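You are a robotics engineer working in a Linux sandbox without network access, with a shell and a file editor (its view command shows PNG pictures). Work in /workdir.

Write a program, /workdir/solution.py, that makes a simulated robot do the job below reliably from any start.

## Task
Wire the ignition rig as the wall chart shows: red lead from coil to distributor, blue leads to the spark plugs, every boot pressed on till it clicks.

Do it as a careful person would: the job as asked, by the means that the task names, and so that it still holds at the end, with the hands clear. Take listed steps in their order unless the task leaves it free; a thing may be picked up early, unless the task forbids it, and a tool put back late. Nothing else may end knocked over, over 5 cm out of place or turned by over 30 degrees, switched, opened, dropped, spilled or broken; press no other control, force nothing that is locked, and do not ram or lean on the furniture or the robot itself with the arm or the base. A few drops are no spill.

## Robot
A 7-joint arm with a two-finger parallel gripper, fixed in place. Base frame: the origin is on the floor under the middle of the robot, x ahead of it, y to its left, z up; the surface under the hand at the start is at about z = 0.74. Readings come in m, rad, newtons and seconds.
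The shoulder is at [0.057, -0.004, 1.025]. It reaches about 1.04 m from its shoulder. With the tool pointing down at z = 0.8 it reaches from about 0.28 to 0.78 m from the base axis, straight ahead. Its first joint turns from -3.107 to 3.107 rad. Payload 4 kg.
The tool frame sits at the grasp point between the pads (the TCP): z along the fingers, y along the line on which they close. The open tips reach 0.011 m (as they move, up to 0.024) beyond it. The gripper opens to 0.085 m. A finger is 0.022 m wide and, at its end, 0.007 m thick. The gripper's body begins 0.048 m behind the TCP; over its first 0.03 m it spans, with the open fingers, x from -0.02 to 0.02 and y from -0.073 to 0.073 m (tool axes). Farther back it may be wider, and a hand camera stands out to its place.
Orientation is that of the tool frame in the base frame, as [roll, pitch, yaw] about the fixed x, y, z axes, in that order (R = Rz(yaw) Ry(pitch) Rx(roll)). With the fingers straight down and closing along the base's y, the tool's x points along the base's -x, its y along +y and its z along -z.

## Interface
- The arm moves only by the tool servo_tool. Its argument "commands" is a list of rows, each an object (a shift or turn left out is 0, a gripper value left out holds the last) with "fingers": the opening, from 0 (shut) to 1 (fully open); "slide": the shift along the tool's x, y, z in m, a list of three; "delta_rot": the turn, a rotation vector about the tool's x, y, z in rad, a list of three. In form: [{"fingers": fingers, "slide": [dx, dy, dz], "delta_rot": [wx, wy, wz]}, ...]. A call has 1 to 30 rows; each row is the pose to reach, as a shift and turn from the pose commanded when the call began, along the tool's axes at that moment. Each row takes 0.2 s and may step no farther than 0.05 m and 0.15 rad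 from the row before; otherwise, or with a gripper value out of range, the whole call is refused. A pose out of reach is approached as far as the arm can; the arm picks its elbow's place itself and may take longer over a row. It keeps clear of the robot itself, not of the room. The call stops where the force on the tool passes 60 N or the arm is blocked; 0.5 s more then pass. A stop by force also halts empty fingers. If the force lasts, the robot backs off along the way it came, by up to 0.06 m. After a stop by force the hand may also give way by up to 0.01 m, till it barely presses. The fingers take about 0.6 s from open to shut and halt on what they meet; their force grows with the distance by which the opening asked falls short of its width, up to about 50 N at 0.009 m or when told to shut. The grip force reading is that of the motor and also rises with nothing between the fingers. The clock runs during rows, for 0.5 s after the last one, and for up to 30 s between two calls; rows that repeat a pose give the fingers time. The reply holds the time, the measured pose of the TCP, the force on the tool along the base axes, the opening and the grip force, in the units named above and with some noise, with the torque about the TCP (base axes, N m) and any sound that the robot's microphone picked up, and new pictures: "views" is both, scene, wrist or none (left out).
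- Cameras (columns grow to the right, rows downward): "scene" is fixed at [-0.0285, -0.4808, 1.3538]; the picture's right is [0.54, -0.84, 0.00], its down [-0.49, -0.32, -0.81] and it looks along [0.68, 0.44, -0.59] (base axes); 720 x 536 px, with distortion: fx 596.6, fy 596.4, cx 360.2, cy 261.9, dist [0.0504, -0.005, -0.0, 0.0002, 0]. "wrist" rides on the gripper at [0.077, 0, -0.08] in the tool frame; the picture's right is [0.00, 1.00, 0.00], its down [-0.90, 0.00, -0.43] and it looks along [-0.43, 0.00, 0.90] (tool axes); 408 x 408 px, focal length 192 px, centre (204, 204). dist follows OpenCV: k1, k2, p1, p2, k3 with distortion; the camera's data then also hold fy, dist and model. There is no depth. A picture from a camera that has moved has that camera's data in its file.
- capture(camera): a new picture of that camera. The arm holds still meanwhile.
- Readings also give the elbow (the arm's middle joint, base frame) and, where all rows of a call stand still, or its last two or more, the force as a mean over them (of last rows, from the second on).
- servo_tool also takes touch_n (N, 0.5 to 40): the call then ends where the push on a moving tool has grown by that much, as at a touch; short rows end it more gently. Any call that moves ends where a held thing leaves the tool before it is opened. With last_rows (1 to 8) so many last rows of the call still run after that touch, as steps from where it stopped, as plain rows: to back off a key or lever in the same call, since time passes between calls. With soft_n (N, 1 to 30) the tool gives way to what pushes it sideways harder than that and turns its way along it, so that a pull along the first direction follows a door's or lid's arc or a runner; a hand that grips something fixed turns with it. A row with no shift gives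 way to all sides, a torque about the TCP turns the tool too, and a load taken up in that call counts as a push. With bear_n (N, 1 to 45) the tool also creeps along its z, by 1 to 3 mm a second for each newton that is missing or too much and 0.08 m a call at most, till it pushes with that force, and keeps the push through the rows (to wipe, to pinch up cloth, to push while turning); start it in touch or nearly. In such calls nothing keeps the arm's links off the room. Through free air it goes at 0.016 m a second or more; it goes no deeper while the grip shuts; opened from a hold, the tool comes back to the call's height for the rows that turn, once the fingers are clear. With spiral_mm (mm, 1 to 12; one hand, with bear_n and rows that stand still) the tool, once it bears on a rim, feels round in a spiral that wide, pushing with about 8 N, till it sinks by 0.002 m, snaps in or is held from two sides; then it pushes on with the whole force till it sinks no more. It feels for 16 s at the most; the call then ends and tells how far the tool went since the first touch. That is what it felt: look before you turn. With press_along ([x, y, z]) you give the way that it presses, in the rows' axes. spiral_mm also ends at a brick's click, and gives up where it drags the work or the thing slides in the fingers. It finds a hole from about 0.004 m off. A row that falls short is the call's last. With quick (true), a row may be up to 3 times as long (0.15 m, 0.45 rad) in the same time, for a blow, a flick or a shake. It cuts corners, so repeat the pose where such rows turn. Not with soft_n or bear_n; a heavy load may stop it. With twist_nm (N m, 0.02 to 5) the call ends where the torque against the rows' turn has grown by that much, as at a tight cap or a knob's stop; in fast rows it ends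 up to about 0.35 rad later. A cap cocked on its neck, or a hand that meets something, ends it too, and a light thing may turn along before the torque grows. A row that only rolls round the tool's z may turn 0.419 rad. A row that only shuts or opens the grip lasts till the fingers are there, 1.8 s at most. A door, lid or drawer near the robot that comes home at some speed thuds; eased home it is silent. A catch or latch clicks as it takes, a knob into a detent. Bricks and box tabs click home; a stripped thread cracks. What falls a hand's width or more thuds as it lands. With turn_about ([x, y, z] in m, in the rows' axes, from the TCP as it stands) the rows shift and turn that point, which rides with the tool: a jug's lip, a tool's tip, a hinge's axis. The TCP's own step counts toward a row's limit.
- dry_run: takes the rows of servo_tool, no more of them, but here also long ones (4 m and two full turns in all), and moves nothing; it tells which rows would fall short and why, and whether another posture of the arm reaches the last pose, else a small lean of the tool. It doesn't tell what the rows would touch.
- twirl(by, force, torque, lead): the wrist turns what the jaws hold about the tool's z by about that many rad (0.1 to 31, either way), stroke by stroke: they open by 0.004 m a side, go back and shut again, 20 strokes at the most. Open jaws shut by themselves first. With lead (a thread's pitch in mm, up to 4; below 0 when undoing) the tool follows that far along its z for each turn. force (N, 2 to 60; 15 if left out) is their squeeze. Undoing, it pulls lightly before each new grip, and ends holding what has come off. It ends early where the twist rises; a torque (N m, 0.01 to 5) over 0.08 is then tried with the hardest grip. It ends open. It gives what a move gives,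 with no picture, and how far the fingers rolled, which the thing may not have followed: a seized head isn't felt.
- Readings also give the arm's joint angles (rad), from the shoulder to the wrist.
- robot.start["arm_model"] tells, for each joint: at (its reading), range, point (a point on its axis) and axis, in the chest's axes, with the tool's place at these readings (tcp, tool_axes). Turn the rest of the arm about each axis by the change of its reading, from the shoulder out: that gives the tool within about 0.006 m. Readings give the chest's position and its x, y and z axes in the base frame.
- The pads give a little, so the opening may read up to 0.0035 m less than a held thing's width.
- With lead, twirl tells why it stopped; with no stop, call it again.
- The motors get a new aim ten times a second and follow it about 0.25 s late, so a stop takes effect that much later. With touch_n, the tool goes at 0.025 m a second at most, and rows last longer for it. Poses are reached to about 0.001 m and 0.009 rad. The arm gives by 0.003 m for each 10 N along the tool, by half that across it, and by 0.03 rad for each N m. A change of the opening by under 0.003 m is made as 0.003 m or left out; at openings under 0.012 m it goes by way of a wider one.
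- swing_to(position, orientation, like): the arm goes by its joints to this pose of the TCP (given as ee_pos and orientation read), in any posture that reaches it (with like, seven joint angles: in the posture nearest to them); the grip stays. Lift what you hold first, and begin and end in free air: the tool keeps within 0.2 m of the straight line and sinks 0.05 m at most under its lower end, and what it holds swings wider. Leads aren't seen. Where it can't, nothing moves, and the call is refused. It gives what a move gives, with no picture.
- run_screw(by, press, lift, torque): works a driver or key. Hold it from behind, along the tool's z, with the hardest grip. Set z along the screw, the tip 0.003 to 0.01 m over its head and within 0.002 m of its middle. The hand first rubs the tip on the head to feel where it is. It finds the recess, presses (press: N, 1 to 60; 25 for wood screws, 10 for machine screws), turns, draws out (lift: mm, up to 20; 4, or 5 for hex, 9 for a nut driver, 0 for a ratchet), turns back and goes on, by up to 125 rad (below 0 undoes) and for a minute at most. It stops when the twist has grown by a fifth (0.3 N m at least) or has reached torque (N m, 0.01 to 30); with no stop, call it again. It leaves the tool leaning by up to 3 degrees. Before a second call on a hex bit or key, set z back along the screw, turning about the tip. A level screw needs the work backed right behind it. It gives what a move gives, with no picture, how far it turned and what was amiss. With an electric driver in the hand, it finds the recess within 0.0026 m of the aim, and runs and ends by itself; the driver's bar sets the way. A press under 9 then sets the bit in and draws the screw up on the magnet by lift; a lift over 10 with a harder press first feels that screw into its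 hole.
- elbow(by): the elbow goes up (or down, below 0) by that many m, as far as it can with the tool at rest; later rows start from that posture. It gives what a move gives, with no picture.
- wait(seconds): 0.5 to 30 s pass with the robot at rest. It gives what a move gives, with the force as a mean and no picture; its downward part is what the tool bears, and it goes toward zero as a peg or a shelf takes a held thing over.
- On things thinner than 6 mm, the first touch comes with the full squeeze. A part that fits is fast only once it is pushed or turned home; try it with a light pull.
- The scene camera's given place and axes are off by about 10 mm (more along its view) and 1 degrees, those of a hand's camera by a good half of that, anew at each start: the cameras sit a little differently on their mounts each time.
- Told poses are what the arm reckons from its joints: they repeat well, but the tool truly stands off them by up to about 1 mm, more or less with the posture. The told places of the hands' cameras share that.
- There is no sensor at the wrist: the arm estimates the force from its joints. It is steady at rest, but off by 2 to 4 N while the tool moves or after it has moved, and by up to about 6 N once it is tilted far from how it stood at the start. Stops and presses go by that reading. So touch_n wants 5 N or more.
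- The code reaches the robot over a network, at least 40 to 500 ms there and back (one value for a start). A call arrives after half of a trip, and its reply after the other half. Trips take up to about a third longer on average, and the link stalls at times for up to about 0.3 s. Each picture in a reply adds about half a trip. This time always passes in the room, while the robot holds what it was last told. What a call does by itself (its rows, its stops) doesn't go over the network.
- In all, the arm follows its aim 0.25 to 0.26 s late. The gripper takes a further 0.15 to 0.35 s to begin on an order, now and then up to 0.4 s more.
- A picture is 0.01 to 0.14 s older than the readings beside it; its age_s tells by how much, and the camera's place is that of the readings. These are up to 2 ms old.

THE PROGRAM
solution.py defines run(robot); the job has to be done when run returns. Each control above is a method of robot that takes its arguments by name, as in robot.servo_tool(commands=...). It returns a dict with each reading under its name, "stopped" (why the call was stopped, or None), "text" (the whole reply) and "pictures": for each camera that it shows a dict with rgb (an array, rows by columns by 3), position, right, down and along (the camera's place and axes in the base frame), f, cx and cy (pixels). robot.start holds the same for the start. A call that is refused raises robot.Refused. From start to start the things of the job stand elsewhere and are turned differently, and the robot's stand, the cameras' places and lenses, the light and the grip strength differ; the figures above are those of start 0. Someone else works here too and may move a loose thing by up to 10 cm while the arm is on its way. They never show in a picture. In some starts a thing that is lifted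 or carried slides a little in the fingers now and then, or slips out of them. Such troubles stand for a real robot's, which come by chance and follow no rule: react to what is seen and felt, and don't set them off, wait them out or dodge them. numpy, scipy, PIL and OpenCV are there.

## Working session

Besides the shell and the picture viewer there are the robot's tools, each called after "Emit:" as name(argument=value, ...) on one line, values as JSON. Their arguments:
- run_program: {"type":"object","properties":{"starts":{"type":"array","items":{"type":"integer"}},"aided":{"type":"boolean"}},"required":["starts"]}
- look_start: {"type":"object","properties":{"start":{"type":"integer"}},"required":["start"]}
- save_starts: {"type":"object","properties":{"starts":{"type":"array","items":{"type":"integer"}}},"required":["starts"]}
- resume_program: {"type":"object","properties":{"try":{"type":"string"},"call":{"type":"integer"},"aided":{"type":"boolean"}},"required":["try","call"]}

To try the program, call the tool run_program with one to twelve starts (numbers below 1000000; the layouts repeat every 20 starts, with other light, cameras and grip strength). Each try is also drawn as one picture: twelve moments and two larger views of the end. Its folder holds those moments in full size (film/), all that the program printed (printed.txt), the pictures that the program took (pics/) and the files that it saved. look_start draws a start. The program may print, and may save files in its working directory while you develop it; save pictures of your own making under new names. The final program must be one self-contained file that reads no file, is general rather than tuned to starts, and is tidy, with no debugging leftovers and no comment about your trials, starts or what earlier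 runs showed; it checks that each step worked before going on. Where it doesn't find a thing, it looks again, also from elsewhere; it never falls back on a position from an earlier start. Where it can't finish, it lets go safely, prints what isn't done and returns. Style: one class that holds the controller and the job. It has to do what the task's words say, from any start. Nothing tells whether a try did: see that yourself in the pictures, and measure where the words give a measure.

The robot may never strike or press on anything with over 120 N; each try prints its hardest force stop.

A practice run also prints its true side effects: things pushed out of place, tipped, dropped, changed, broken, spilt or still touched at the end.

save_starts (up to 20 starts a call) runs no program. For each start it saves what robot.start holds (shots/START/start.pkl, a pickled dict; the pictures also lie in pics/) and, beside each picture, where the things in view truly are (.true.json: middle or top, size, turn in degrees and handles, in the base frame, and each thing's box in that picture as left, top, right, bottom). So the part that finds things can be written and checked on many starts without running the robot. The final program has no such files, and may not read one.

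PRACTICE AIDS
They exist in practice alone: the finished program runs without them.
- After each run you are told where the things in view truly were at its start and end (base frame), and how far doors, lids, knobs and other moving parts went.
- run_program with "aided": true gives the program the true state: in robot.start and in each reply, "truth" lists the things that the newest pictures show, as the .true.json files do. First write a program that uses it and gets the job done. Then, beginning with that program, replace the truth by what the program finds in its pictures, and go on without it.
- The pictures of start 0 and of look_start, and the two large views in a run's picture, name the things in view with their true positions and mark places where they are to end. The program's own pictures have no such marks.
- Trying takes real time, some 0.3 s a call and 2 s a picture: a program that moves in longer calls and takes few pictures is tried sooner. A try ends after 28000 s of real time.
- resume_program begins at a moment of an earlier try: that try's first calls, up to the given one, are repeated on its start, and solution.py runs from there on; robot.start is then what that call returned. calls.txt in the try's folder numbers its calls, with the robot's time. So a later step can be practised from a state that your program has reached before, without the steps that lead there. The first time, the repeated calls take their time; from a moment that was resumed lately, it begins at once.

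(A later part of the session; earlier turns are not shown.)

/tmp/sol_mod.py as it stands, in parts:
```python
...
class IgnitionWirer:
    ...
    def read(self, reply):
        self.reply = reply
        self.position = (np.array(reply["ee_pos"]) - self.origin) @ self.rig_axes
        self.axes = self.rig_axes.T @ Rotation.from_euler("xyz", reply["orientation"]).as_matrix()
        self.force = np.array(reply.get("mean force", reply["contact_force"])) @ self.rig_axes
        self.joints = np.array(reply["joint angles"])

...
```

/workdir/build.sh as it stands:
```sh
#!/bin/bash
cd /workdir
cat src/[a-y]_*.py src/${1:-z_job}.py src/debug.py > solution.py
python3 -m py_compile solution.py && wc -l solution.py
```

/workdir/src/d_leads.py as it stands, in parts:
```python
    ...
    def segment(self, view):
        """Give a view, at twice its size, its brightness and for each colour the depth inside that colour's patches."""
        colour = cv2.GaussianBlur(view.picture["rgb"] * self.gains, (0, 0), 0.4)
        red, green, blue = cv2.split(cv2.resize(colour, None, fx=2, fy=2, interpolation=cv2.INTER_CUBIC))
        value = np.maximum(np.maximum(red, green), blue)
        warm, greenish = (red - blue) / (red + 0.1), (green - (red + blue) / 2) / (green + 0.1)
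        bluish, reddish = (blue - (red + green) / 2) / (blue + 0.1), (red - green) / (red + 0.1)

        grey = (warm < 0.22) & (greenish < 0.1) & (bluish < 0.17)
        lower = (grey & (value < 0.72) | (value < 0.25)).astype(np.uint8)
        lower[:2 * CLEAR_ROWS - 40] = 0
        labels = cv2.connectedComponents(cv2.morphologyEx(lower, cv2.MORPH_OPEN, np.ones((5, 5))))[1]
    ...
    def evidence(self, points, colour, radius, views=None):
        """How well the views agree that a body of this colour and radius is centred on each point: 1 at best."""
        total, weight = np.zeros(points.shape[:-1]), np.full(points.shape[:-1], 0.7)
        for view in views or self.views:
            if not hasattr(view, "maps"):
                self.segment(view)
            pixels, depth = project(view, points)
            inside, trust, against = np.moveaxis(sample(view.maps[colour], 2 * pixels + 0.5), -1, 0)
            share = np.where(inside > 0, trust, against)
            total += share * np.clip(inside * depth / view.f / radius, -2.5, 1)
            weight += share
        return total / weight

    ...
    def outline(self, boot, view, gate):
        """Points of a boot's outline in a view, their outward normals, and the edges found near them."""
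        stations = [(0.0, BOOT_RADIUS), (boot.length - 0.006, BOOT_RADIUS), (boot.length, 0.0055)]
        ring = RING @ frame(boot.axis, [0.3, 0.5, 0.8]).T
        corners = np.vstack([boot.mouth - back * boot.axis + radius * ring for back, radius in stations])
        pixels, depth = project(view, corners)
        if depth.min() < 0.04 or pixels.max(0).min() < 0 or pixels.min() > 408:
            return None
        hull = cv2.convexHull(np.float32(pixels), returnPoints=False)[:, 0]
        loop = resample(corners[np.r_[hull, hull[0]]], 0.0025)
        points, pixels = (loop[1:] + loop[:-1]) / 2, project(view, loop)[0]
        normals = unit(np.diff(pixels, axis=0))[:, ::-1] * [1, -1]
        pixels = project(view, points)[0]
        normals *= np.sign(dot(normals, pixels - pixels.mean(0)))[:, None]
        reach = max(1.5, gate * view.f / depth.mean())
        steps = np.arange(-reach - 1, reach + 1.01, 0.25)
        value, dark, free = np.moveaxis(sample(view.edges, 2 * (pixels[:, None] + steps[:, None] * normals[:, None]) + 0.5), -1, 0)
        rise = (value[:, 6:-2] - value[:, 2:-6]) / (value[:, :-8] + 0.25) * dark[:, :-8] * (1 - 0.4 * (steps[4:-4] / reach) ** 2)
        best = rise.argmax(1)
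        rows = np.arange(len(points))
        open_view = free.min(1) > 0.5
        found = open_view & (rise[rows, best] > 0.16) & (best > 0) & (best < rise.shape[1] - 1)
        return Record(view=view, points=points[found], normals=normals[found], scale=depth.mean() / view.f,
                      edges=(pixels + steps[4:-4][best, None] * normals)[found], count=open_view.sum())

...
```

```bash
cd /workdir; python3 - <<'E'
import re
p='src/d_leads.py'; s=open(p).read()
s=s.replace('''        colour = cv2.GaussianBlur(view.picture["rgb"] * self.gains, (0, 0), 0.4)
''','''        if hasattr(view, "maps"):
            return
        colour = cv2.GaussianBlur(view.picture["rgb"] * self.gains, (0, 0), 0.4)
''')
s=s.replace('''            if not hasattr(view, "maps"):
                self.segment(view)
''','''            self.segment(view)
''')
s=s.replace('''        hull = cv2.convexHull(np.float32(pixels), returnPoints=False)[:, 0]
''','''        self.segment(view)
        hull = cv2.convexHull(np.float32(pixels), returnPoints=False)[:, 0]
''')
open(p,'w').write(s)
E
./build.sh; grep -v route runs/008_start3/log.txt | head -30; grep -v route runs/008_start9/log.txt | head -30
```

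```text
1253 solution.py
[0 t=0 cpu=3] spot [ 0.48  -0.07   0.     3.927] 0.6623631
[10 t=21 cpu=4] fit 37 39 0.20871786252634908 [-0.0005  0.0007 -0.0032  0.0012 -0.0063 -0.0141  0.4841 -0.0822 -0.0002  3.9314] [4 4 1 1 3 5 5 4 5 5]
[23 t=43 cpu=11] leads [('blue', 0.78, [0.84, 0.81]), ('blue', 0.78, [0.7, 0.72]), ('blue', 0.74, [0.83, 0.83]), ('red', 0.73, [0.63, 0.68]), ('blue', 0.71, [0.75, 0.74])] 10
[23 t=43 cpu=11] bench -0.14799999999999985 0.3340000000000006 -0.18297792598848034 0.16851299871965802
[23 t=43 cpu=11] plan coil [-0.2358  0.1958  0.7544] [-0.9026 -0.3443  0.2586] risk 3.1 grip 2.98 slant 70.0 side 1.0 depth 0.005 gap 0.028 e0 -149.0 e1 [-90.] spin [59.] swing 33.0
[23 t=43 cpu=12] plan coil [0.0965 0.2447 0.749 ] [ 0.9782  0.1954 -0.0709] risk 0.84 grip 0.81 slant 60.0 side -1.0 depth 0.0075 gap 0.036 e0 1.0 e1 [-120.] spin [-121.] swing -96.0
[23 t=43 cpu=12] choice [0.0965 0.2447 0.749 ] 0.8352555029343345 0 [3.03, 0.84]
[29 t=65 cpu=12] Traceback (most recent call last):
  File "solution.py", line 1238, in run
    try: w.work()
         ~~~~~~^^
  File "solution.py", line 1199, in work
    self.start_lead(colour, first)
    ~~~~~~~~~~~~~~~^^^^^^^^^^^^^^^
  File "solution.py", line 1184, in start_lead
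    self.connect(cord, boot, post)
    ~~~~~~~~~~~~^^^^^^^^^^^^^^^^^^
  File "solution.py", line 1083, in connect
    first = self.inspect(boot)
  File "solution.py", line 994, in inspect
    self.refit(boot, first, 0.012)
    ~~~~~~~~~~^^^^^^^^^^^^^^^^^^^^
  File "solution.py", line 1000, in refit
    fitted = self.fit_boot(boot, fresh)
  File "solution.py", line 788, in fit_boot
    outlines = [found for found in (self.outline(boot, view, gate) for view in views or self.views) if found]
                                   ^^^^^^^^^^^^^^^^^^^^^^^^^^^^^^^^^^^^^^^^^^^^^^^^^^^^^^^^^^^^^^^^
  File "solution.py", line 788, in <genexpr>
    outlines = [found for found in (self.outline(boot, view, gate) for view in views or self.views) if found]
                                    ~~~~~~~~~~~~^^^^^^^^^^^^^^^^^^
[0 t=0 cpu=3] spot [ 0.605 -0.04   0.     3.927] 0.709333
[1 t=0 cpu=3]    ! elbow {'out of reach, approached as far as the arm can': 'row 1'} [-0.4, 0.2, -0.4]
[11 t=23 cpu=4] fit 31 33 0.148984763070741 [-0.0012  0.0006 -0.0077  0.0002 -0.0066  0.0021  0.5881 -0.0477 -0.0007  3.9256] [4 4 2 2 3 3 3 3 4 3]
[24 t=49 cpu=11] leads [('blue', 0.76, [0.73, 0.88]), ('red', 0.76, [0.84, 0.52]), ('blue', 0.75, [0.73, 0.84]), ('blue', 0.75, [0.71, 0.89]), ('blue', 0.73, [0.85, 0.94])] 10
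[24 t=49 cpu=11] bench -0.14999999999999986 0.3360000000000006 -0.21319174716347694 0.20522295418372494
[24 t=49 cpu=11] plan coil [0.0531 0.2412 0.7512] [ 0.9693 -0.2244  0.1007] risk inf grip inf slant 28.0 side 1.0 depth 0.005 gap 0.036 e0 -13.0 e1 [] spin [] swing -70.0
[24 t=49 cpu=11] plan coil [-0.276   0.304   0.7489] [-0.9552  0.2607 -0.14  ] risk inf grip inf slant 28.0 side 1.0 depth 0.005 gap 0.036 e0 165.0 e1 [] spin [] swing 58.0
[24 t=49 cpu=11] choice [0.0531 0.2412 0.7512] inf 0 [3.5, 3.5]
[28 t=65 cpu=12] Traceback (most recent call last):
  File "solution.py", line 1238, in run
    try: w.work()
         ~~~~~~^^
  File "solution.py", line 1199, in work
    self.start_lead(colour, first)
    ~~~~~~~~~~~~~~~^^^^^^^^^^^^^^^
  File "solution.py", line 1182, in start_lead
    self.pull_out(cord)
    ~~~~~~~~~~~~~^^^^^^
  File "solution.py", line 1103, in pull_out
    first = self.inspect(boot)
  File "solution.py", line 994, in inspect
    self.refit(boot, first, 0.012)
    ~~~~~~~~~~^^^^^^^^^^^^^^^^^^^^
  File "solution.py", line 1000, in refit
    fitted = self.fit_boot(boot, fresh)
  File "solution.py", line 788, in fit_boot
    outlines = [found for found in (self.outline(boot, view, gate) for view in views or self.views) if found]
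                                   ^^^^^^^^^^^^^^^^^^^^^^^^^^^^^^^^^^^^^^^^^^^^^^^^^^^^^^^^^^^^^^^^
  File "solution.py", line 788, in <genexpr>
    outlines = [found for found in (self.outline(boot, view, gate) for view in views or self.views) if found]
```

Emit:
run_program(starts=[3,9])

```text
start 3: the program ran to its end; ended at 796 s after 350 calls; force stops 0; side effects: none; picture: runs/009_start3/film.png
truly, at the start (base frame, m): red ignition lead middle [0.691, -0.19, 0.745]; red lead short boot middle [0.784, -0.067, 0.749], turned -38.0 degrees; red lead short boot middle [0.597, -0.312, 0.749], turned -37.0 degrees; blue ignition lead middle [0.589, -0.128, 0.745]; blue lead short boot middle [0.749, 0.029, 0.749], turned -46.0 degrees; blue lead long boot middle [0.42, -0.288, 0.749], turned -46.0 degrees; blue ignition lead middle [0.519, -0.257, 0.745]; blue lead short boot middle [0.678, -0.099, 0.749], turned -46.0 degrees; blue lead long boot middle [0.351, -0.417, 0.749], turned -46.0 degrees; blue ignition lead middle [0.639, -0.173, 0.745]; blue lead short boot middle [0.803, -0.019, 0.749], turned -47.0 degrees; blue lead long boot middle [0.466, -0.329, 0.749], turned -47.0 degrees; blue ignition lead middle [0.64, -0.296, 0.745]; blue lead short boot middle [0.813, -0.154, 0.749], turned -51.0 degrees; blue lead long boot middle [0.457, -0.44, 0.749], turned -51.0 degrees
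truly, at the end (base frame, m): red ignition lead middle [0.578, 0.008, 0.926]; red lead short boot middle [0.53, -0.036, 0.852], turned 60.0 degrees; red lead short boot middle [0.626, 0.06, 0.852], turned 129.0 degrees; blue ignition lead middle [0.589, -0.127, 0.745]; blue lead short boot middle [0.749, 0.03, 0.749], turned -46.0 degrees; blue lead long boot middle [0.42, -0.288, 0.749], turned -45.0 degrees; blue ignition lead middle [0.513, -0.017, 0.917]; blue lead short boot middle [0.53, -0.003, 0.844], turned -64.0 degrees; blue lead long boot middle [0.495, -0.096, 0.775], turned 158.0 degrees; blue ignition lead middle [0.453, -0.1, 0.953]; blue lead short boot middle [0.498, -0.035, 0.845], turned -44.0 degrees; blue lead long boot middle [0.41, -0.156, 0.829], turned -154.0 degrees; blue ignition lead middle [0.64, -0.296, 0.745]; blue lead short boot middle [0.813, -0.154, 0.749], turned -51.0 degrees; blue lead long boot middle [0.457, -0.44, 0.749], turned -51.0 degrees
seated 5 troubles 4

start 9: the program ran to its end; ended at 1355 s after 569 calls; force stops 1, the hardest at 74 N; side effects: none; picture: runs/009_start9/film.png
truly, at the start (base frame, m): red ignition lead middle [0.862, -0.162, 0.745]; red lead short boot middle [0.988, -0.074, 0.749], turned -56.0 degrees; red lead short boot middle [0.734, -0.248, 0.749], turned -56.0 degrees; blue ignition lead middle [0.688, -0.096, 0.745]; blue lead short boot middle [0.85, 0.059, 0.749], turned -48.0 degrees; blue lead long boot middle [0.519, -0.257, 0.749], turned -47.0 degrees; blue ignition lead middle [0.665, -0.186, 0.747]; blue lead short boot middle [0.871, -0.105, 0.75], turned -91.0 degrees; blue lead long boot middle [0.475, -0.317, 0.749], turned -47.0 degrees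; blue ignition lead middle [0.786, -0.111, 0.745]; blue lead short boot middle [0.957, 0.034, 0.749], turned -50.0 degrees; blue lead long boot middle [0.605, -0.258, 0.749], turned -50.0 degrees; blue ignition lead middle [0.707, -0.22, 0.745]; blue lead short boot middle [0.867, -0.063, 0.749], turned -46.0 degrees; blue lead long boot middle [0.538, -0.38, 0.749], turned -46.0 degrees
truly, at the end (base frame, m): red ignition lead middle [0.686, 0.049, 0.927]; red lead short boot middle [0.636, 0.0, 0.852], turned 35.0 degrees; red lead short boot middle [0.732, 0.096, 0.852], turned 137.0 degrees; blue ignition lead middle [0.564, -0.066, 0.953]; blue lead short boot middle [0.604, 0.0, 0.844], turned -43.0 degrees; blue lead long boot middle [0.516, -0.12, 0.829], turned -163.0 degrees; blue ignition lead middle [0.595, -0.027, 0.954]; blue lead short boot middle [0.636, 0.032, 0.844], turned -65.0 degrees; blue lead long boot middle [0.554, -0.08, 0.83], turned 172.0 degrees; blue ignition lead middle [0.536, -0.117, 0.938]; blue lead short boot middle [0.636, -0.032, 0.844], turned 110.0 degrees; blue lead long boot middle [0.438, -0.198, 0.829], turned 14.0 degrees; blue ignition lead middle [0.573, -0.081, 0.94]; blue lead short boot middle [0.668, 0.0, 0.844], turned 131.0 degrees; blue lead long boot middle [0.477, -0.159, 0.829], turned 19.0 degrees
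seated 10 troubles 1
```

```bash
cd /workdir; grep -v -e route -e "scene after" runs/009_start3/log.txt | cut -c1-260
```

```text
[0 t=0 cpu=3] spot [ 0.48  -0.07   0.     3.927] 0.6623631
[10 t=21 cpu=5] fit 37 39 0.19788633551308862 [-0.0006  0.0008 -0.003   0.0019 -0.0062 -0.0136  0.4841 -0.0822 -0.0003  3.9314] [4 4 1 1 3 5 5 4 5 5]
[23 t=44 cpu=14] leads [('blue', 0.78, [0.83, 0.83]), ('blue', 0.77, [0.73, 0.77]), ('blue', 0.75, [0.76, 0.81]), ('red', 0.74, [0.75, 0.69]), ('blue', 0.71, [0.77, 0.76])] 10
[23 t=44 cpu=14] bench -0.14799999999999985 0.3340000000000006 -0.18338162274944458 0.16967018027931163
[23 t=44 cpu=14] plan coil [-0.2375  0.1996  0.749 ] [-0.9901 -0.1404 -0.    ] risk 3.17 grip 3.17 slant 60.0 side 1.0 depth 0.0075 gap 0.028 e0 -172.0 e1 [-110.] spin [62.] swing 34.0
[23 t=44 cpu=14] plan coil [0.0967 0.2448 0.749 ] [ 0.9752  0.2076 -0.0766] risk 1.06 grip 1.04 slant 50.0 side -1.0 depth 0.0075 gap 0.028 e0 2.0 e1 [-130.] spin [-132.] swing -96.0
[23 t=44 cpu=14] choice [0.0967 0.2448 0.749 ] 1.055310885237896 0 [3.03, 1.07]
[29 t=68 cpu=16] refit 0.46 there 0.58 moved 0.7 turned 5.5 doubt 0.26
[29 t=68 cpu=16] plan coil [0.0966 0.2443 0.7494] [ 0.9878  0.149  -0.0458] risk 1.08 grip 1.07 slant 50.0 side -1.0 depth 0.005 gap 0.036 e0 -1.0 e1 [-130.] spin [-129.] swing -95.0
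[31 t=73 cpu=16] refit 0.35 there 0.42 moved 0.4 turned 2.1 doubt 0.22
[33 t=76 cpu=16] at boot [-1.0801  0.3767  1.0944] [-1.7681 -0.063   2.2   ]
[34 t=78 cpu=16] closed 0.0185 55.7 [-1.5701 -0.0639  2.21  ]
[36 t=78 cpu=24] TROUBLE no way to carry the boot
[51 t=117 cpu=33] leads [('blue', 0.78, [0.71, 0.7]), ('red', 0.77, [0.62, 0.58]), ('blue', 0.76, [0.77, 0.75]), ('blue', 0.75, [0.68, 0.71]), ('blue', 0.75, [0.83, 0.47])] 10
[51 t=117 cpu=33] plan coil [-0.2368  0.1997  0.749 ] [-0.9918 -0.1272 -0.01  ] risk 2.83 grip 2.83 slant 60.0 side 1.0 depth 0.0075 gap 0.028 e0 -173.0 e1 [-110.] spin [63.] swing 34.0
[51 t=117 cpu=33] plan coil [0.0959 0.2454 0.7494] [0.9895 0.1438 0.017 ] risk 1.16 grip 1.14 slant 60.0 side -1.0 depth 0.005 gap 0.036 e0 -2.0 e1 [-120.] spin [-118.] swing -96.0
[51 t=117 cpu=33] choice [0.0959 0.2454 0.7494] 1.2118884938604837 0 [2.86, 1.22]
[55 t=133 cpu=35] refit 0.65 there 0.58 moved 0.2 turned 1.3 doubt 0.22
[55 t=133 cpu=35] plan coil [0.0963 0.2453 0.7497] [0.9906 0.1331 0.033 ] risk 1.16 grip 1.14 slant 60.0 side -1.0 depth 0.005 gap 0.036 e0 -2.0 e1 [-120.] spin [-118.] swing -96.0
[58 t=143 cpu=37] refit 0.53 there 0.48 moved 0.2 turned 0.9 doubt 0.2
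[60 t=146 cpu=37] at boot [-1.2892  0.6602  1.2704] [ 0.2816 -0.2841  1.7   ]
[61 t=147 cpu=37] closed 0.0178 55.5 [ 0.4873 -0.1506  2.18  ]
[68 t=160 cpu=37]    ! servo_tool {'stopped': 'stopped in row 4: it sank and bears again, or is held from two sides; the commanded pose is now the measured one'} [-3.5, 1.2, 4.1]
[68 t=164 cpu=37] pressed coil [ 0.5 -0.3  4.6] None [-0.0007, 0.0024, -0.0105] [ 0.5185 -2.7105 17.71  ] 0.0178
[72 t=169 cpu=37]    ! servo_tool {'stopped': 'stopped in row 4: it sank and bears again, or is held from two sides; the commanded pose is now the measured one', 'heard': 'snap'} [-3.0, 2.5, 3.1]
[72 t=175 cpu=37] pressed coil [ 1.1  1.  -2.2] snap [-0.0008, 0.0021, -0.0175] [-1.3065 -4.4774 17.45  ] 0.0175
[88 t=201 cpu=43] leads [('red', 0.38, ['coil', -0.66]), ('blue', 0.78, [0.79, 0.7]), ('blue', 0.77, [0.76, 0.7]), ('blue', 0.75, [0.63, 0.8]), ('blue', 0.73, [0.81, 0.53])] 10
[92 t=213 cpu=47] leads [('red', -0.22, ['coil', -0.01]), ('blue', 0.79, [0.79, 0.65]), ('blue', 0.76, [0.66, 0.77]), ('blue', 0.75, [0.84, 0.53]), ('blue', 0.74, [0.61, 0.81])] 10
[96 t=224 cpu=52] leads [('red', 0.07, ['coil', 0.2]), ('blue', 0.79, [0.79, 0.65]), ('blue', 0.76, [0.78, 0.65]), ('blue', 0.75, [0.84, 0.53]), ('blue', 0.74, [0.61, 0.81])] 10
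[100 t=236 cpu=53] refit 0.21 there 0.32 moved 0.8 turned 4.8 doubt 0.32
[100 t=236 cpu=53] plan centre tower [-0.42    0.0679  0.8269] [-0.6954  0.2041 -0.6891] risk 0.49 grip 0.43 slant 50.0 side 1.0 depth 0.011 gap 0.036 e0 -76.0 e1 [10.] spin [-274.] swing -163.0
[104 t=248 cpu=53] refit 0.42 there 0.0 moved 1.3 turned 3.0 doubt 0.24
[106 t=251 cpu=53] at boot [-0.1305 -0.0075 -0.0677] [-0.5786 -2.9674 -0.3   ]
[107 t=252 cpu=53] closed 0.0192 55.5 [-0.6352 -2.9671 -0.44  ]
[116 t=273 cpu=54]    ! servo_tool {'stopped': 'stopped in row 4: it sank and bears again, or is held from two sides; the commanded pose is now the measured one', 'heard': 'snap'} [0.3, 0.2, -0.3]
[116 t=278 cpu=54] pressed centre tower [-0.4 -0.4  0.1] snap [-0.0016, 0.0, -0.0105] [ 2.4127 -1.2975 12.4   ] 0.0189
[131 t=297 cpu=59] leads [('red', 0.36, ['coil', 'centre tower']), ('blue', 0.8, [0.73, 0.73]), ('blue', 0.77, [0.82, 0.74]), ('blue', 0.77, [0.69, 0.71]), ('blue', 0.73, [0.7, 0.76])] 10
[135 t=305 cpu=63] leads [('red', 0.43, ['coil', 'centre tower']), ('blue', 0.82, [0.71, 0.75]), ('blue', 0.8, [0.77, 0.81]), ('blue', 0.78, [0.63, 0.71]), ('blue', 0.75, [0.8, 0.59])] 10
[139 t=314 cpu=69] leads [('red', 0.46, ['coil', 'centre tower']), ('blue', 0.82, [0.7, 0.74]), ('blue', 0.82, [0.81, 0.78]), ('blue', 0.8, [0.72, 0.65]), ('blue', 0.78, [0.76, 0.65])] 10
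[139 t=314 cpu=69] plan tower 2 [-0.1972  0.285   0.749 ] [-0.9947  0.1033 -0.    ] risk inf grip inf slant 28.0 side 1.0 depth 0.005 gap 0.036 e0 174.0 e1 [] spin [] swing 48.0
[139 t=314 cpu=69] plan tower 2 [-0.2811  0.1085  0.749 ] [-1.     -0.0029 -0.0001] risk 0.66 grip 0.66 slant 60.0 side 1.0 depth 0.0075 gap 0.036 e0 -180.0 e1 [-110.] spin [70.] swing 31.0
[139 t=314 cpu=69] plan tower 2 [-0.2846  0.1789  0.749 ] [-1.     -0.0077 -0.0002] risk 0.64 grip 0.64 slant 60.0 side 1.0 depth 0.0075 gap 0.036 e0 -180.0 e1 [-110.] spin [70.] swing 44.0
[139 t=314 cpu=69] plan tower 2 [-0.1412  0.1493  0.7493] [-0.9998 -0.0151  0.0111] risk 0.65 grip 0.64 slant 60.0 side 1.0 depth 0.0075 gap 0.036 e0 -179.0 e1 [-110.] spin [69.] swing 26.0
[139 t=314 cpu=69] choice [-0.2846  0.1789  0.749 ] 0.6448091264506762 0 [3.5, 0.67, 0.65, 0.66]
[143 t=328 cpu=70] refit 0.7 there 0.59 moved 0.9 turned 1.8 doubt 0.27
[143 t=328 cpu=70] plan tower 2 [-0.2848  0.1796  0.749 ] [-0.9998  0.0175 -0.0002] risk 0.65 grip 0.65 slant 60.0 side 1.0 depth 0.0075 gap 0.036 e0 179.0 e1 [-110.] spin [71.] swing 44.0
[145 t=331 cpu=70] refit 0.71 there 0.57 moved 0.5 turned 0.6 doubt 0.26
[147 t=335 cpu=70] at boot [-0.0687  0.0629 -0.8808] [1.6273 0.205  0.2   ]
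[148 t=336 cpu=70] closed 0.0175 55.6 [1.7707 0.6711 0.25  ]
[155 t=348 cpu=71]    ! servo_tool {'stopped': 'stopped in row 4: it sank and bears again, or is held from two sides; the commanded pose is now the measured one', 'heard': 'snap'} [-1.2, 0.2, 0.8]
[155 t=352 cpu=71] pressed tower 2 [0.9 1.  0.9] snap [-0.0003, 0.0015, -0.0094] [ 0.8804 -4.0415 13.82  ] 0.0175
[170 t=375 cpu=77] leads [('red', 0.33, ['coil', 'centre tower']), ('blue', 0.54, ['tower 2', 0.54]), ('blue', 0.77, [0.79, 0.69]), ('blue', 0.75, [0.62, 0.78]), ('blue', 0.75, [0.76, 0.83])] 10
[174 t=387 cpu=82] leads [('red', 0.41, ['coil', 'centre tower']), ('blue', 0.54, ['tower 2', 0.45]), ('blue', 0.81, [0.81, 0.77]), ('blue', 0.76, [0.73, 0.79]), ('blue', 0.69, [0.71, 0.83])] 10
[178 t=397 cpu=88] leads [('red', 0.43, ['coil', 'centre tower']), ('blue', 0.59, ['tower 2', 0.45]), ('blue', 0.82, [0.66, 0.8]), ('blue', 0.77, [0.72, 0.73]), ('blue', 0.67, [0.82, 0.75])] 10
[182 t=412 cpu=89] refit 0.59 there 0.58 moved 1.9 turned 2.4 doubt 0.22
[182 t=412 cpu=89] plan plug 2 [0.2558 0.0805 0.7453] [ 0.5507  0.1392 -0.823 ] risk 0.5 grip 0.43 slant 50.0 side 1.0 depth 0.011 gap 0.036 e0 44.0 e1 [30.] spin [-14.] swing -10.0
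[184 t=417 cpu=89] refit 0.61 there 0.08 moved 0.3 turned 1.8 doubt 0.2
[186 t=420 cpu=89] at boot [-0.0968 -0.2557 -0.3409] [ 0.008   1.8385 -0.7   ]
[187 t=422 cpu=90] closed 0.0189 56.0 [ 0.383   1.8863 -0.81  ]
[193 t=427 cpu=90]    ! servo_tool {'stopped': 'stopped in row 4: it sank and bears again, or is held from two sides; the commanded pose is now the measured one'} [-0.7, -0.8, -0.3]
[193 t=431 cpu=90] pressed plug 2 [-0.2 -1.   5.1] None [-0.0006, -0.0011, -0.0089] [ 2.8932  0.2631 10.17  ] 0.0189
[197 t=434 cpu=90]    ! servo_tool {'stopped': 'stopped in row 4: it sank and bears again, or is held from two sides; the commanded pose is now the measured one'} [-0.9, 0.2, 0.5]
[197 t=439 cpu=90] pressed plug 2 [-0.4 -1.   4.9] None [-0.0005, -0.0013, -0.0093] [ 2.3676 -0.2861 10.52  ] 0.0189
[200 t=444 cpu=90] TROUBLE the boot did not click
[214 t=466 cpu=97] leads [('red', 0.53, ['coil', 'centre tower']), ('blue', 0.57, ['tower 2', 0.44]), ('blue', 0.8, [0.76, 0.78]), ('blue', 0.79, [0.65, 0.76]), ('blue', 0.79, [0.7, 0.71])] 10
[218 t=479 cpu=103] leads [('red', 0.55, ['coil', 'centre tower']), ('blue', 0.57, ['tower 2', 0.43]), ('blue', 0.8, [0.68, 0.75]), ('blue', 0.8, [0.76, 0.78]), ('blue', 0.79, [0.65, 0.75])] 10
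[222 t=492 cpu=109] leads [('red', 0.56, ['coil', 'centre tower']), ('blue', 0.53, ['tower 2', 0.35]), ('blue', 0.82, [0.61, 0.76]), ('blue', 0.81, [0.62, 0.77]), ('blue', 0.81, [0.75, 0.75])] 10
[227 t=508 cpu=111] refit 0.5 there 0.59 moved 1.4 turned 2.0 doubt 0.24
[227 t=508 cpu=111] plan plug 2 [0.2565 0.0809 0.7451] [ 0.5432  0.1321 -0.8291] risk 0.48 grip 0.41 slant 50.0 side 1.0 depth 0.011 gap 0.036 e0 34.0 e1 [20.] spin [-14.] swing -10.0
[229 t=513 cpu=111] refit 0.61 there 0.59 moved 0.5 turned 1.2 doubt 0.2
[231 t=516 cpu=111] at boot [-0.4095  0.1473  0.0391] [1.7742 1.4772 0.4   ]
[232 t=518 cpu=111] closed 0.0189 56.0 [1.5878 0.884  1.11  ]
[238 t=523 cpu=111]    ! servo_tool {'stopped': 'stopped in row 4: it sank and bears again, or is held from two sides; the commanded pose is now the measured one'} [-0.8, -1.0, 0.4]
[238 t=530 cpu=111] pressed plug 2 [-0.2 -1.   3.9] None [-0.0021, -0.0025, -0.0117] [ 2.6668  0.2217 14.26  ] 0.0189
[242 t=533 cpu=111]    ! servo_tool {'stopped': 'stopped in row 4: it sank and bears again, or is held from two sides; the commanded pose is now the measured one', 'heard': 'snap'} [-0.6, -0.8, -1.6]
[242 t=540 cpu=111] pressed plug 2 [-2.1 -1.7 -1.3] snap [-0.0022, -0.0035, -0.0171] [ 3.7356  0.4645 16.44  ] 0.0189
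[257 t=564 cpu=116] leads [('red', 0.45, ['coil', 'centre tower']), ('blue', 0.43, ['tower 2', 'plug 2']), ('blue', 0.77, [0.64, 0.77]), ('blue', 0.76, [0.71, 0.8]), ('blue', 0.76, [0.7, 0.74])] 10
[261 t=573 cpu=121] leads [('red', 0.5, ['coil', 'centre tower']), ('blue', 0.48, ['tower 2', 'plug 2']), ('blue', 0.78, [0.8, 0.71]), ('blue', 0.78, [0.73, 0.75]), ('blue', 0.78, [0.67, 0.71])] 10
[265 t=583 cpu=126] leads [('red', 0.52, ['coil', 'centre tower']), ('blue', 0.51, ['tower 2', 'plug 2']), ('blue', 0.8, [0.66, 0.71]), ('blue', 0.8, [0.72, 0.81]), ('blue', 0.78, [0.68, 0.8])] 10
[265 t=583 cpu=127] plan tower 1 [-0.1408  0.1496  0.749 ] [-0.9998  0.0217  0.0001] risk 0.63 grip 0.63 slant 60.0 side 1.0 depth 0.0075 gap 0.036 e0 179.0 e1 [-130.] spin [51.] swing 23.0
[265 t=583 cpu=127] plan tower 1 [-0.2809  0.1087  0.749 ] [-0.9998  0.0181 -0.0002] risk 0.64 grip 0.64 slant 60.0 side 1.0 depth 0.0075 gap 0.036 e0 179.0 e1 [-130.] spin [51.] swing 27.0
[265 t=583 cpu=127] plan tower 1 [-0.1962  0.2849  0.749 ] [-0.9941  0.1029 -0.0351] risk inf grip inf slant 28.0 side 1.0 depth 0.005 gap 0.036 e0 174.0 e1 [] spin [] swing 44.0
[265 t=583 cpu=127] choice [-0.1408  0.1496  0.749 ] 0.6280374228175862 0 [0.63, 0.65, 3.5]
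[268 t=595 cpu=129]    ! elbow {'out of reach, approached as far as the arm can': 'row 1'} [-2.1, -0.5, 0.8]
[268 t=597 cpu=131] refit 0.29 there 0.57 moved 1.6 turned 4.5 doubt 2.55
[268 t=597 cpu=131] plan tower 1 [-0.1406  0.1494  0.749 ] [-1.     -0.0042  0.0001] risk 0.62 grip 0.61 slant 60.0 side 1.0 depth 0.0075 gap 0.036 e0 -180.0 e1 [-130.] spin [50.] swing 23.0
[270 t=604 cpu=132] refit 0.61 there 0.58 moved 0.4 turned 0.7 doubt 0.45
[272 t=607 cpu=132] at boot [-0.4182  0.3281 -0.8642] [ 1.4111 -0.7133 -0.1   ]
[273 t=608 cpu=132] closed 0.0175 55.9 [ 1.094  -0.4644 -0.28  ]
[280 t=622 cpu=132]    ! servo_tool {'stopped': 'stopped in row 4: it sank and bears again, or is held from two sides; the commanded pose is now the measured one', 'heard': 'snap'} [-1.5, 0.4, 2.5]
[280 t=626 cpu=132] pressed tower 1 [ 0.8  0.  -0.2] snap [-0.0008, 0.0003, -0.0112] [ 0.4894 -2.9084 12.02  ] 0.0175
[296 t=656 cpu=137] leads [('red', 0.51, ['coil', 'centre tower']), ('blue', 0.59, ['tower 2', 'plug 2']), ('blue', 0.56, ['tower 1', 0.14]), ('blue', 0.74, [0.84, 0.63]), ('blue', 0.69, [0.63, 0.68])] 10
[300 t=667 cpu=141] leads [('red', 0.55, ['coil', 'centre tower']), ('blue', 0.6, ['tower 2', 'plug 2']), ('blue', 0.27, ['tower 1', -0.66]), ('blue', 0.76, [0.71, 0.79]), ('blue', 0.7, [0.64, 0.77])] 10
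[304 t=677 cpu=146] leads [('red', 0.55, ['coil', 'centre tower']), ('blue', 0.61, ['tower 2', 'plug 2']), ('blue', 0.59, ['tower 1', 0.11]), ('blue', 0.75, [0.71, 0.78]), ('blue', 0.69, [0.64, 0.73])] 10
[309 t=697 cpu=148] refit 0.42 there 0.59 moved 1.4 turned 2.2 doubt 0.28
[309 t=697 cpu=148] plan plug 1 [0.011  0.0251 0.754 ] [ 0.3816  0.3047 -0.8727] risk inf grip inf slant 28.0 side 1.0 depth 0.005 gap 0.036 e0 39.0 e1 [] spin [] swing -16.0
[309 t=697 cpu=148] TROUBLE the boot cannot be taken to its post
[311 t=697 cpu=149]    ! elbow {'out of reach, approached as far as the arm can': 'row 1'} [0.3, -1.4, 1.6]
[319 t=716 cpu=156] leads [('red', 0.43, ['coil', 'centre tower']), ('blue', 0.59, ['tower 2', 'plug 2']), ('blue', 0.52, ['tower 1', 0.18]), ('blue', 0.77, [0.72, 0.81]), ('blue', 0.65, [0.69, 0.32])] 10
[323 t=728 cpu=161] leads [('red', 0.48, ['coil', 'centre tower']), ('blue', 0.61, ['tower 2', 'plug 2']), ('blue', 0.53, ['tower 1', 0.16]), ('blue', 0.75, [0.82, 0.75]), ('blue', 0.66, [0.62, 0.33])] 10
[327 t=738 cpu=165] leads [('red', 0.5, ['coil', 'centre tower']), ('blue', 0.6, ['tower 2', 'plug 2']), ('blue', 0.56, ['tower 1', 0.16]), ('blue', 0.77, [0.68, 0.78]), ('blue', 0.65, [0.68, 0.37])] 10
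[328 t=738 cpu=166]    ! elbow {'out of reach, approached as far as the arm can': 'row 1'} [-0.5, 0.0, 1.1]
[331 t=755 cpu=169] refit 0.05 there 0.16 moved 6.4 turned 3.0 doubt 2.76
[331 t=755 cpu=169] plan plug 1 [0.0104 0.025  0.7541] [ 0.3736  0.2837 -0.8831] risk inf grip inf slant 28.0 side 1.0 depth 0.005 gap 0.036 e0 37.0 e1 [] spin [] swing -16.0
[331 t=755 cpu=169] TROUBLE the boot cannot be taken to its post
[342 t=775 cpu=173] leads [('red', 0.35, ['coil', 'centre tower']), ('blue', 0.58, ['tower 2', 'plug 2']), ('blue', 0.53, ['tower 1', 0.3]), ('blue', 0.77, [0.61, 0.68]), ('blue', 0.74, [0.66, 0.85])] 10
[346 t=786 cpu=177] leads [('red', 0.43, ['coil', 'centre tower']), ('blue', 0.61, ['tower 2', 'plug 2']), ('blue', 0.54, ['tower 1', 0.24]), ('blue', 0.77, [0.82, 0.7]), ('blue', 0.73, [0.68, 0.62])] 10
[350 t=796 cpu=181] leads [('red', 0.47, ['coil', 'centre tower']), ('blue', 0.63, ['tower 2', 'plug 2']), ('blue', 0.56, ['tower 1', 0.22]), ('blue', 0.79, [0.64, 0.81]), ('blue', 0.75, [0.72, 0.58])] 10
```

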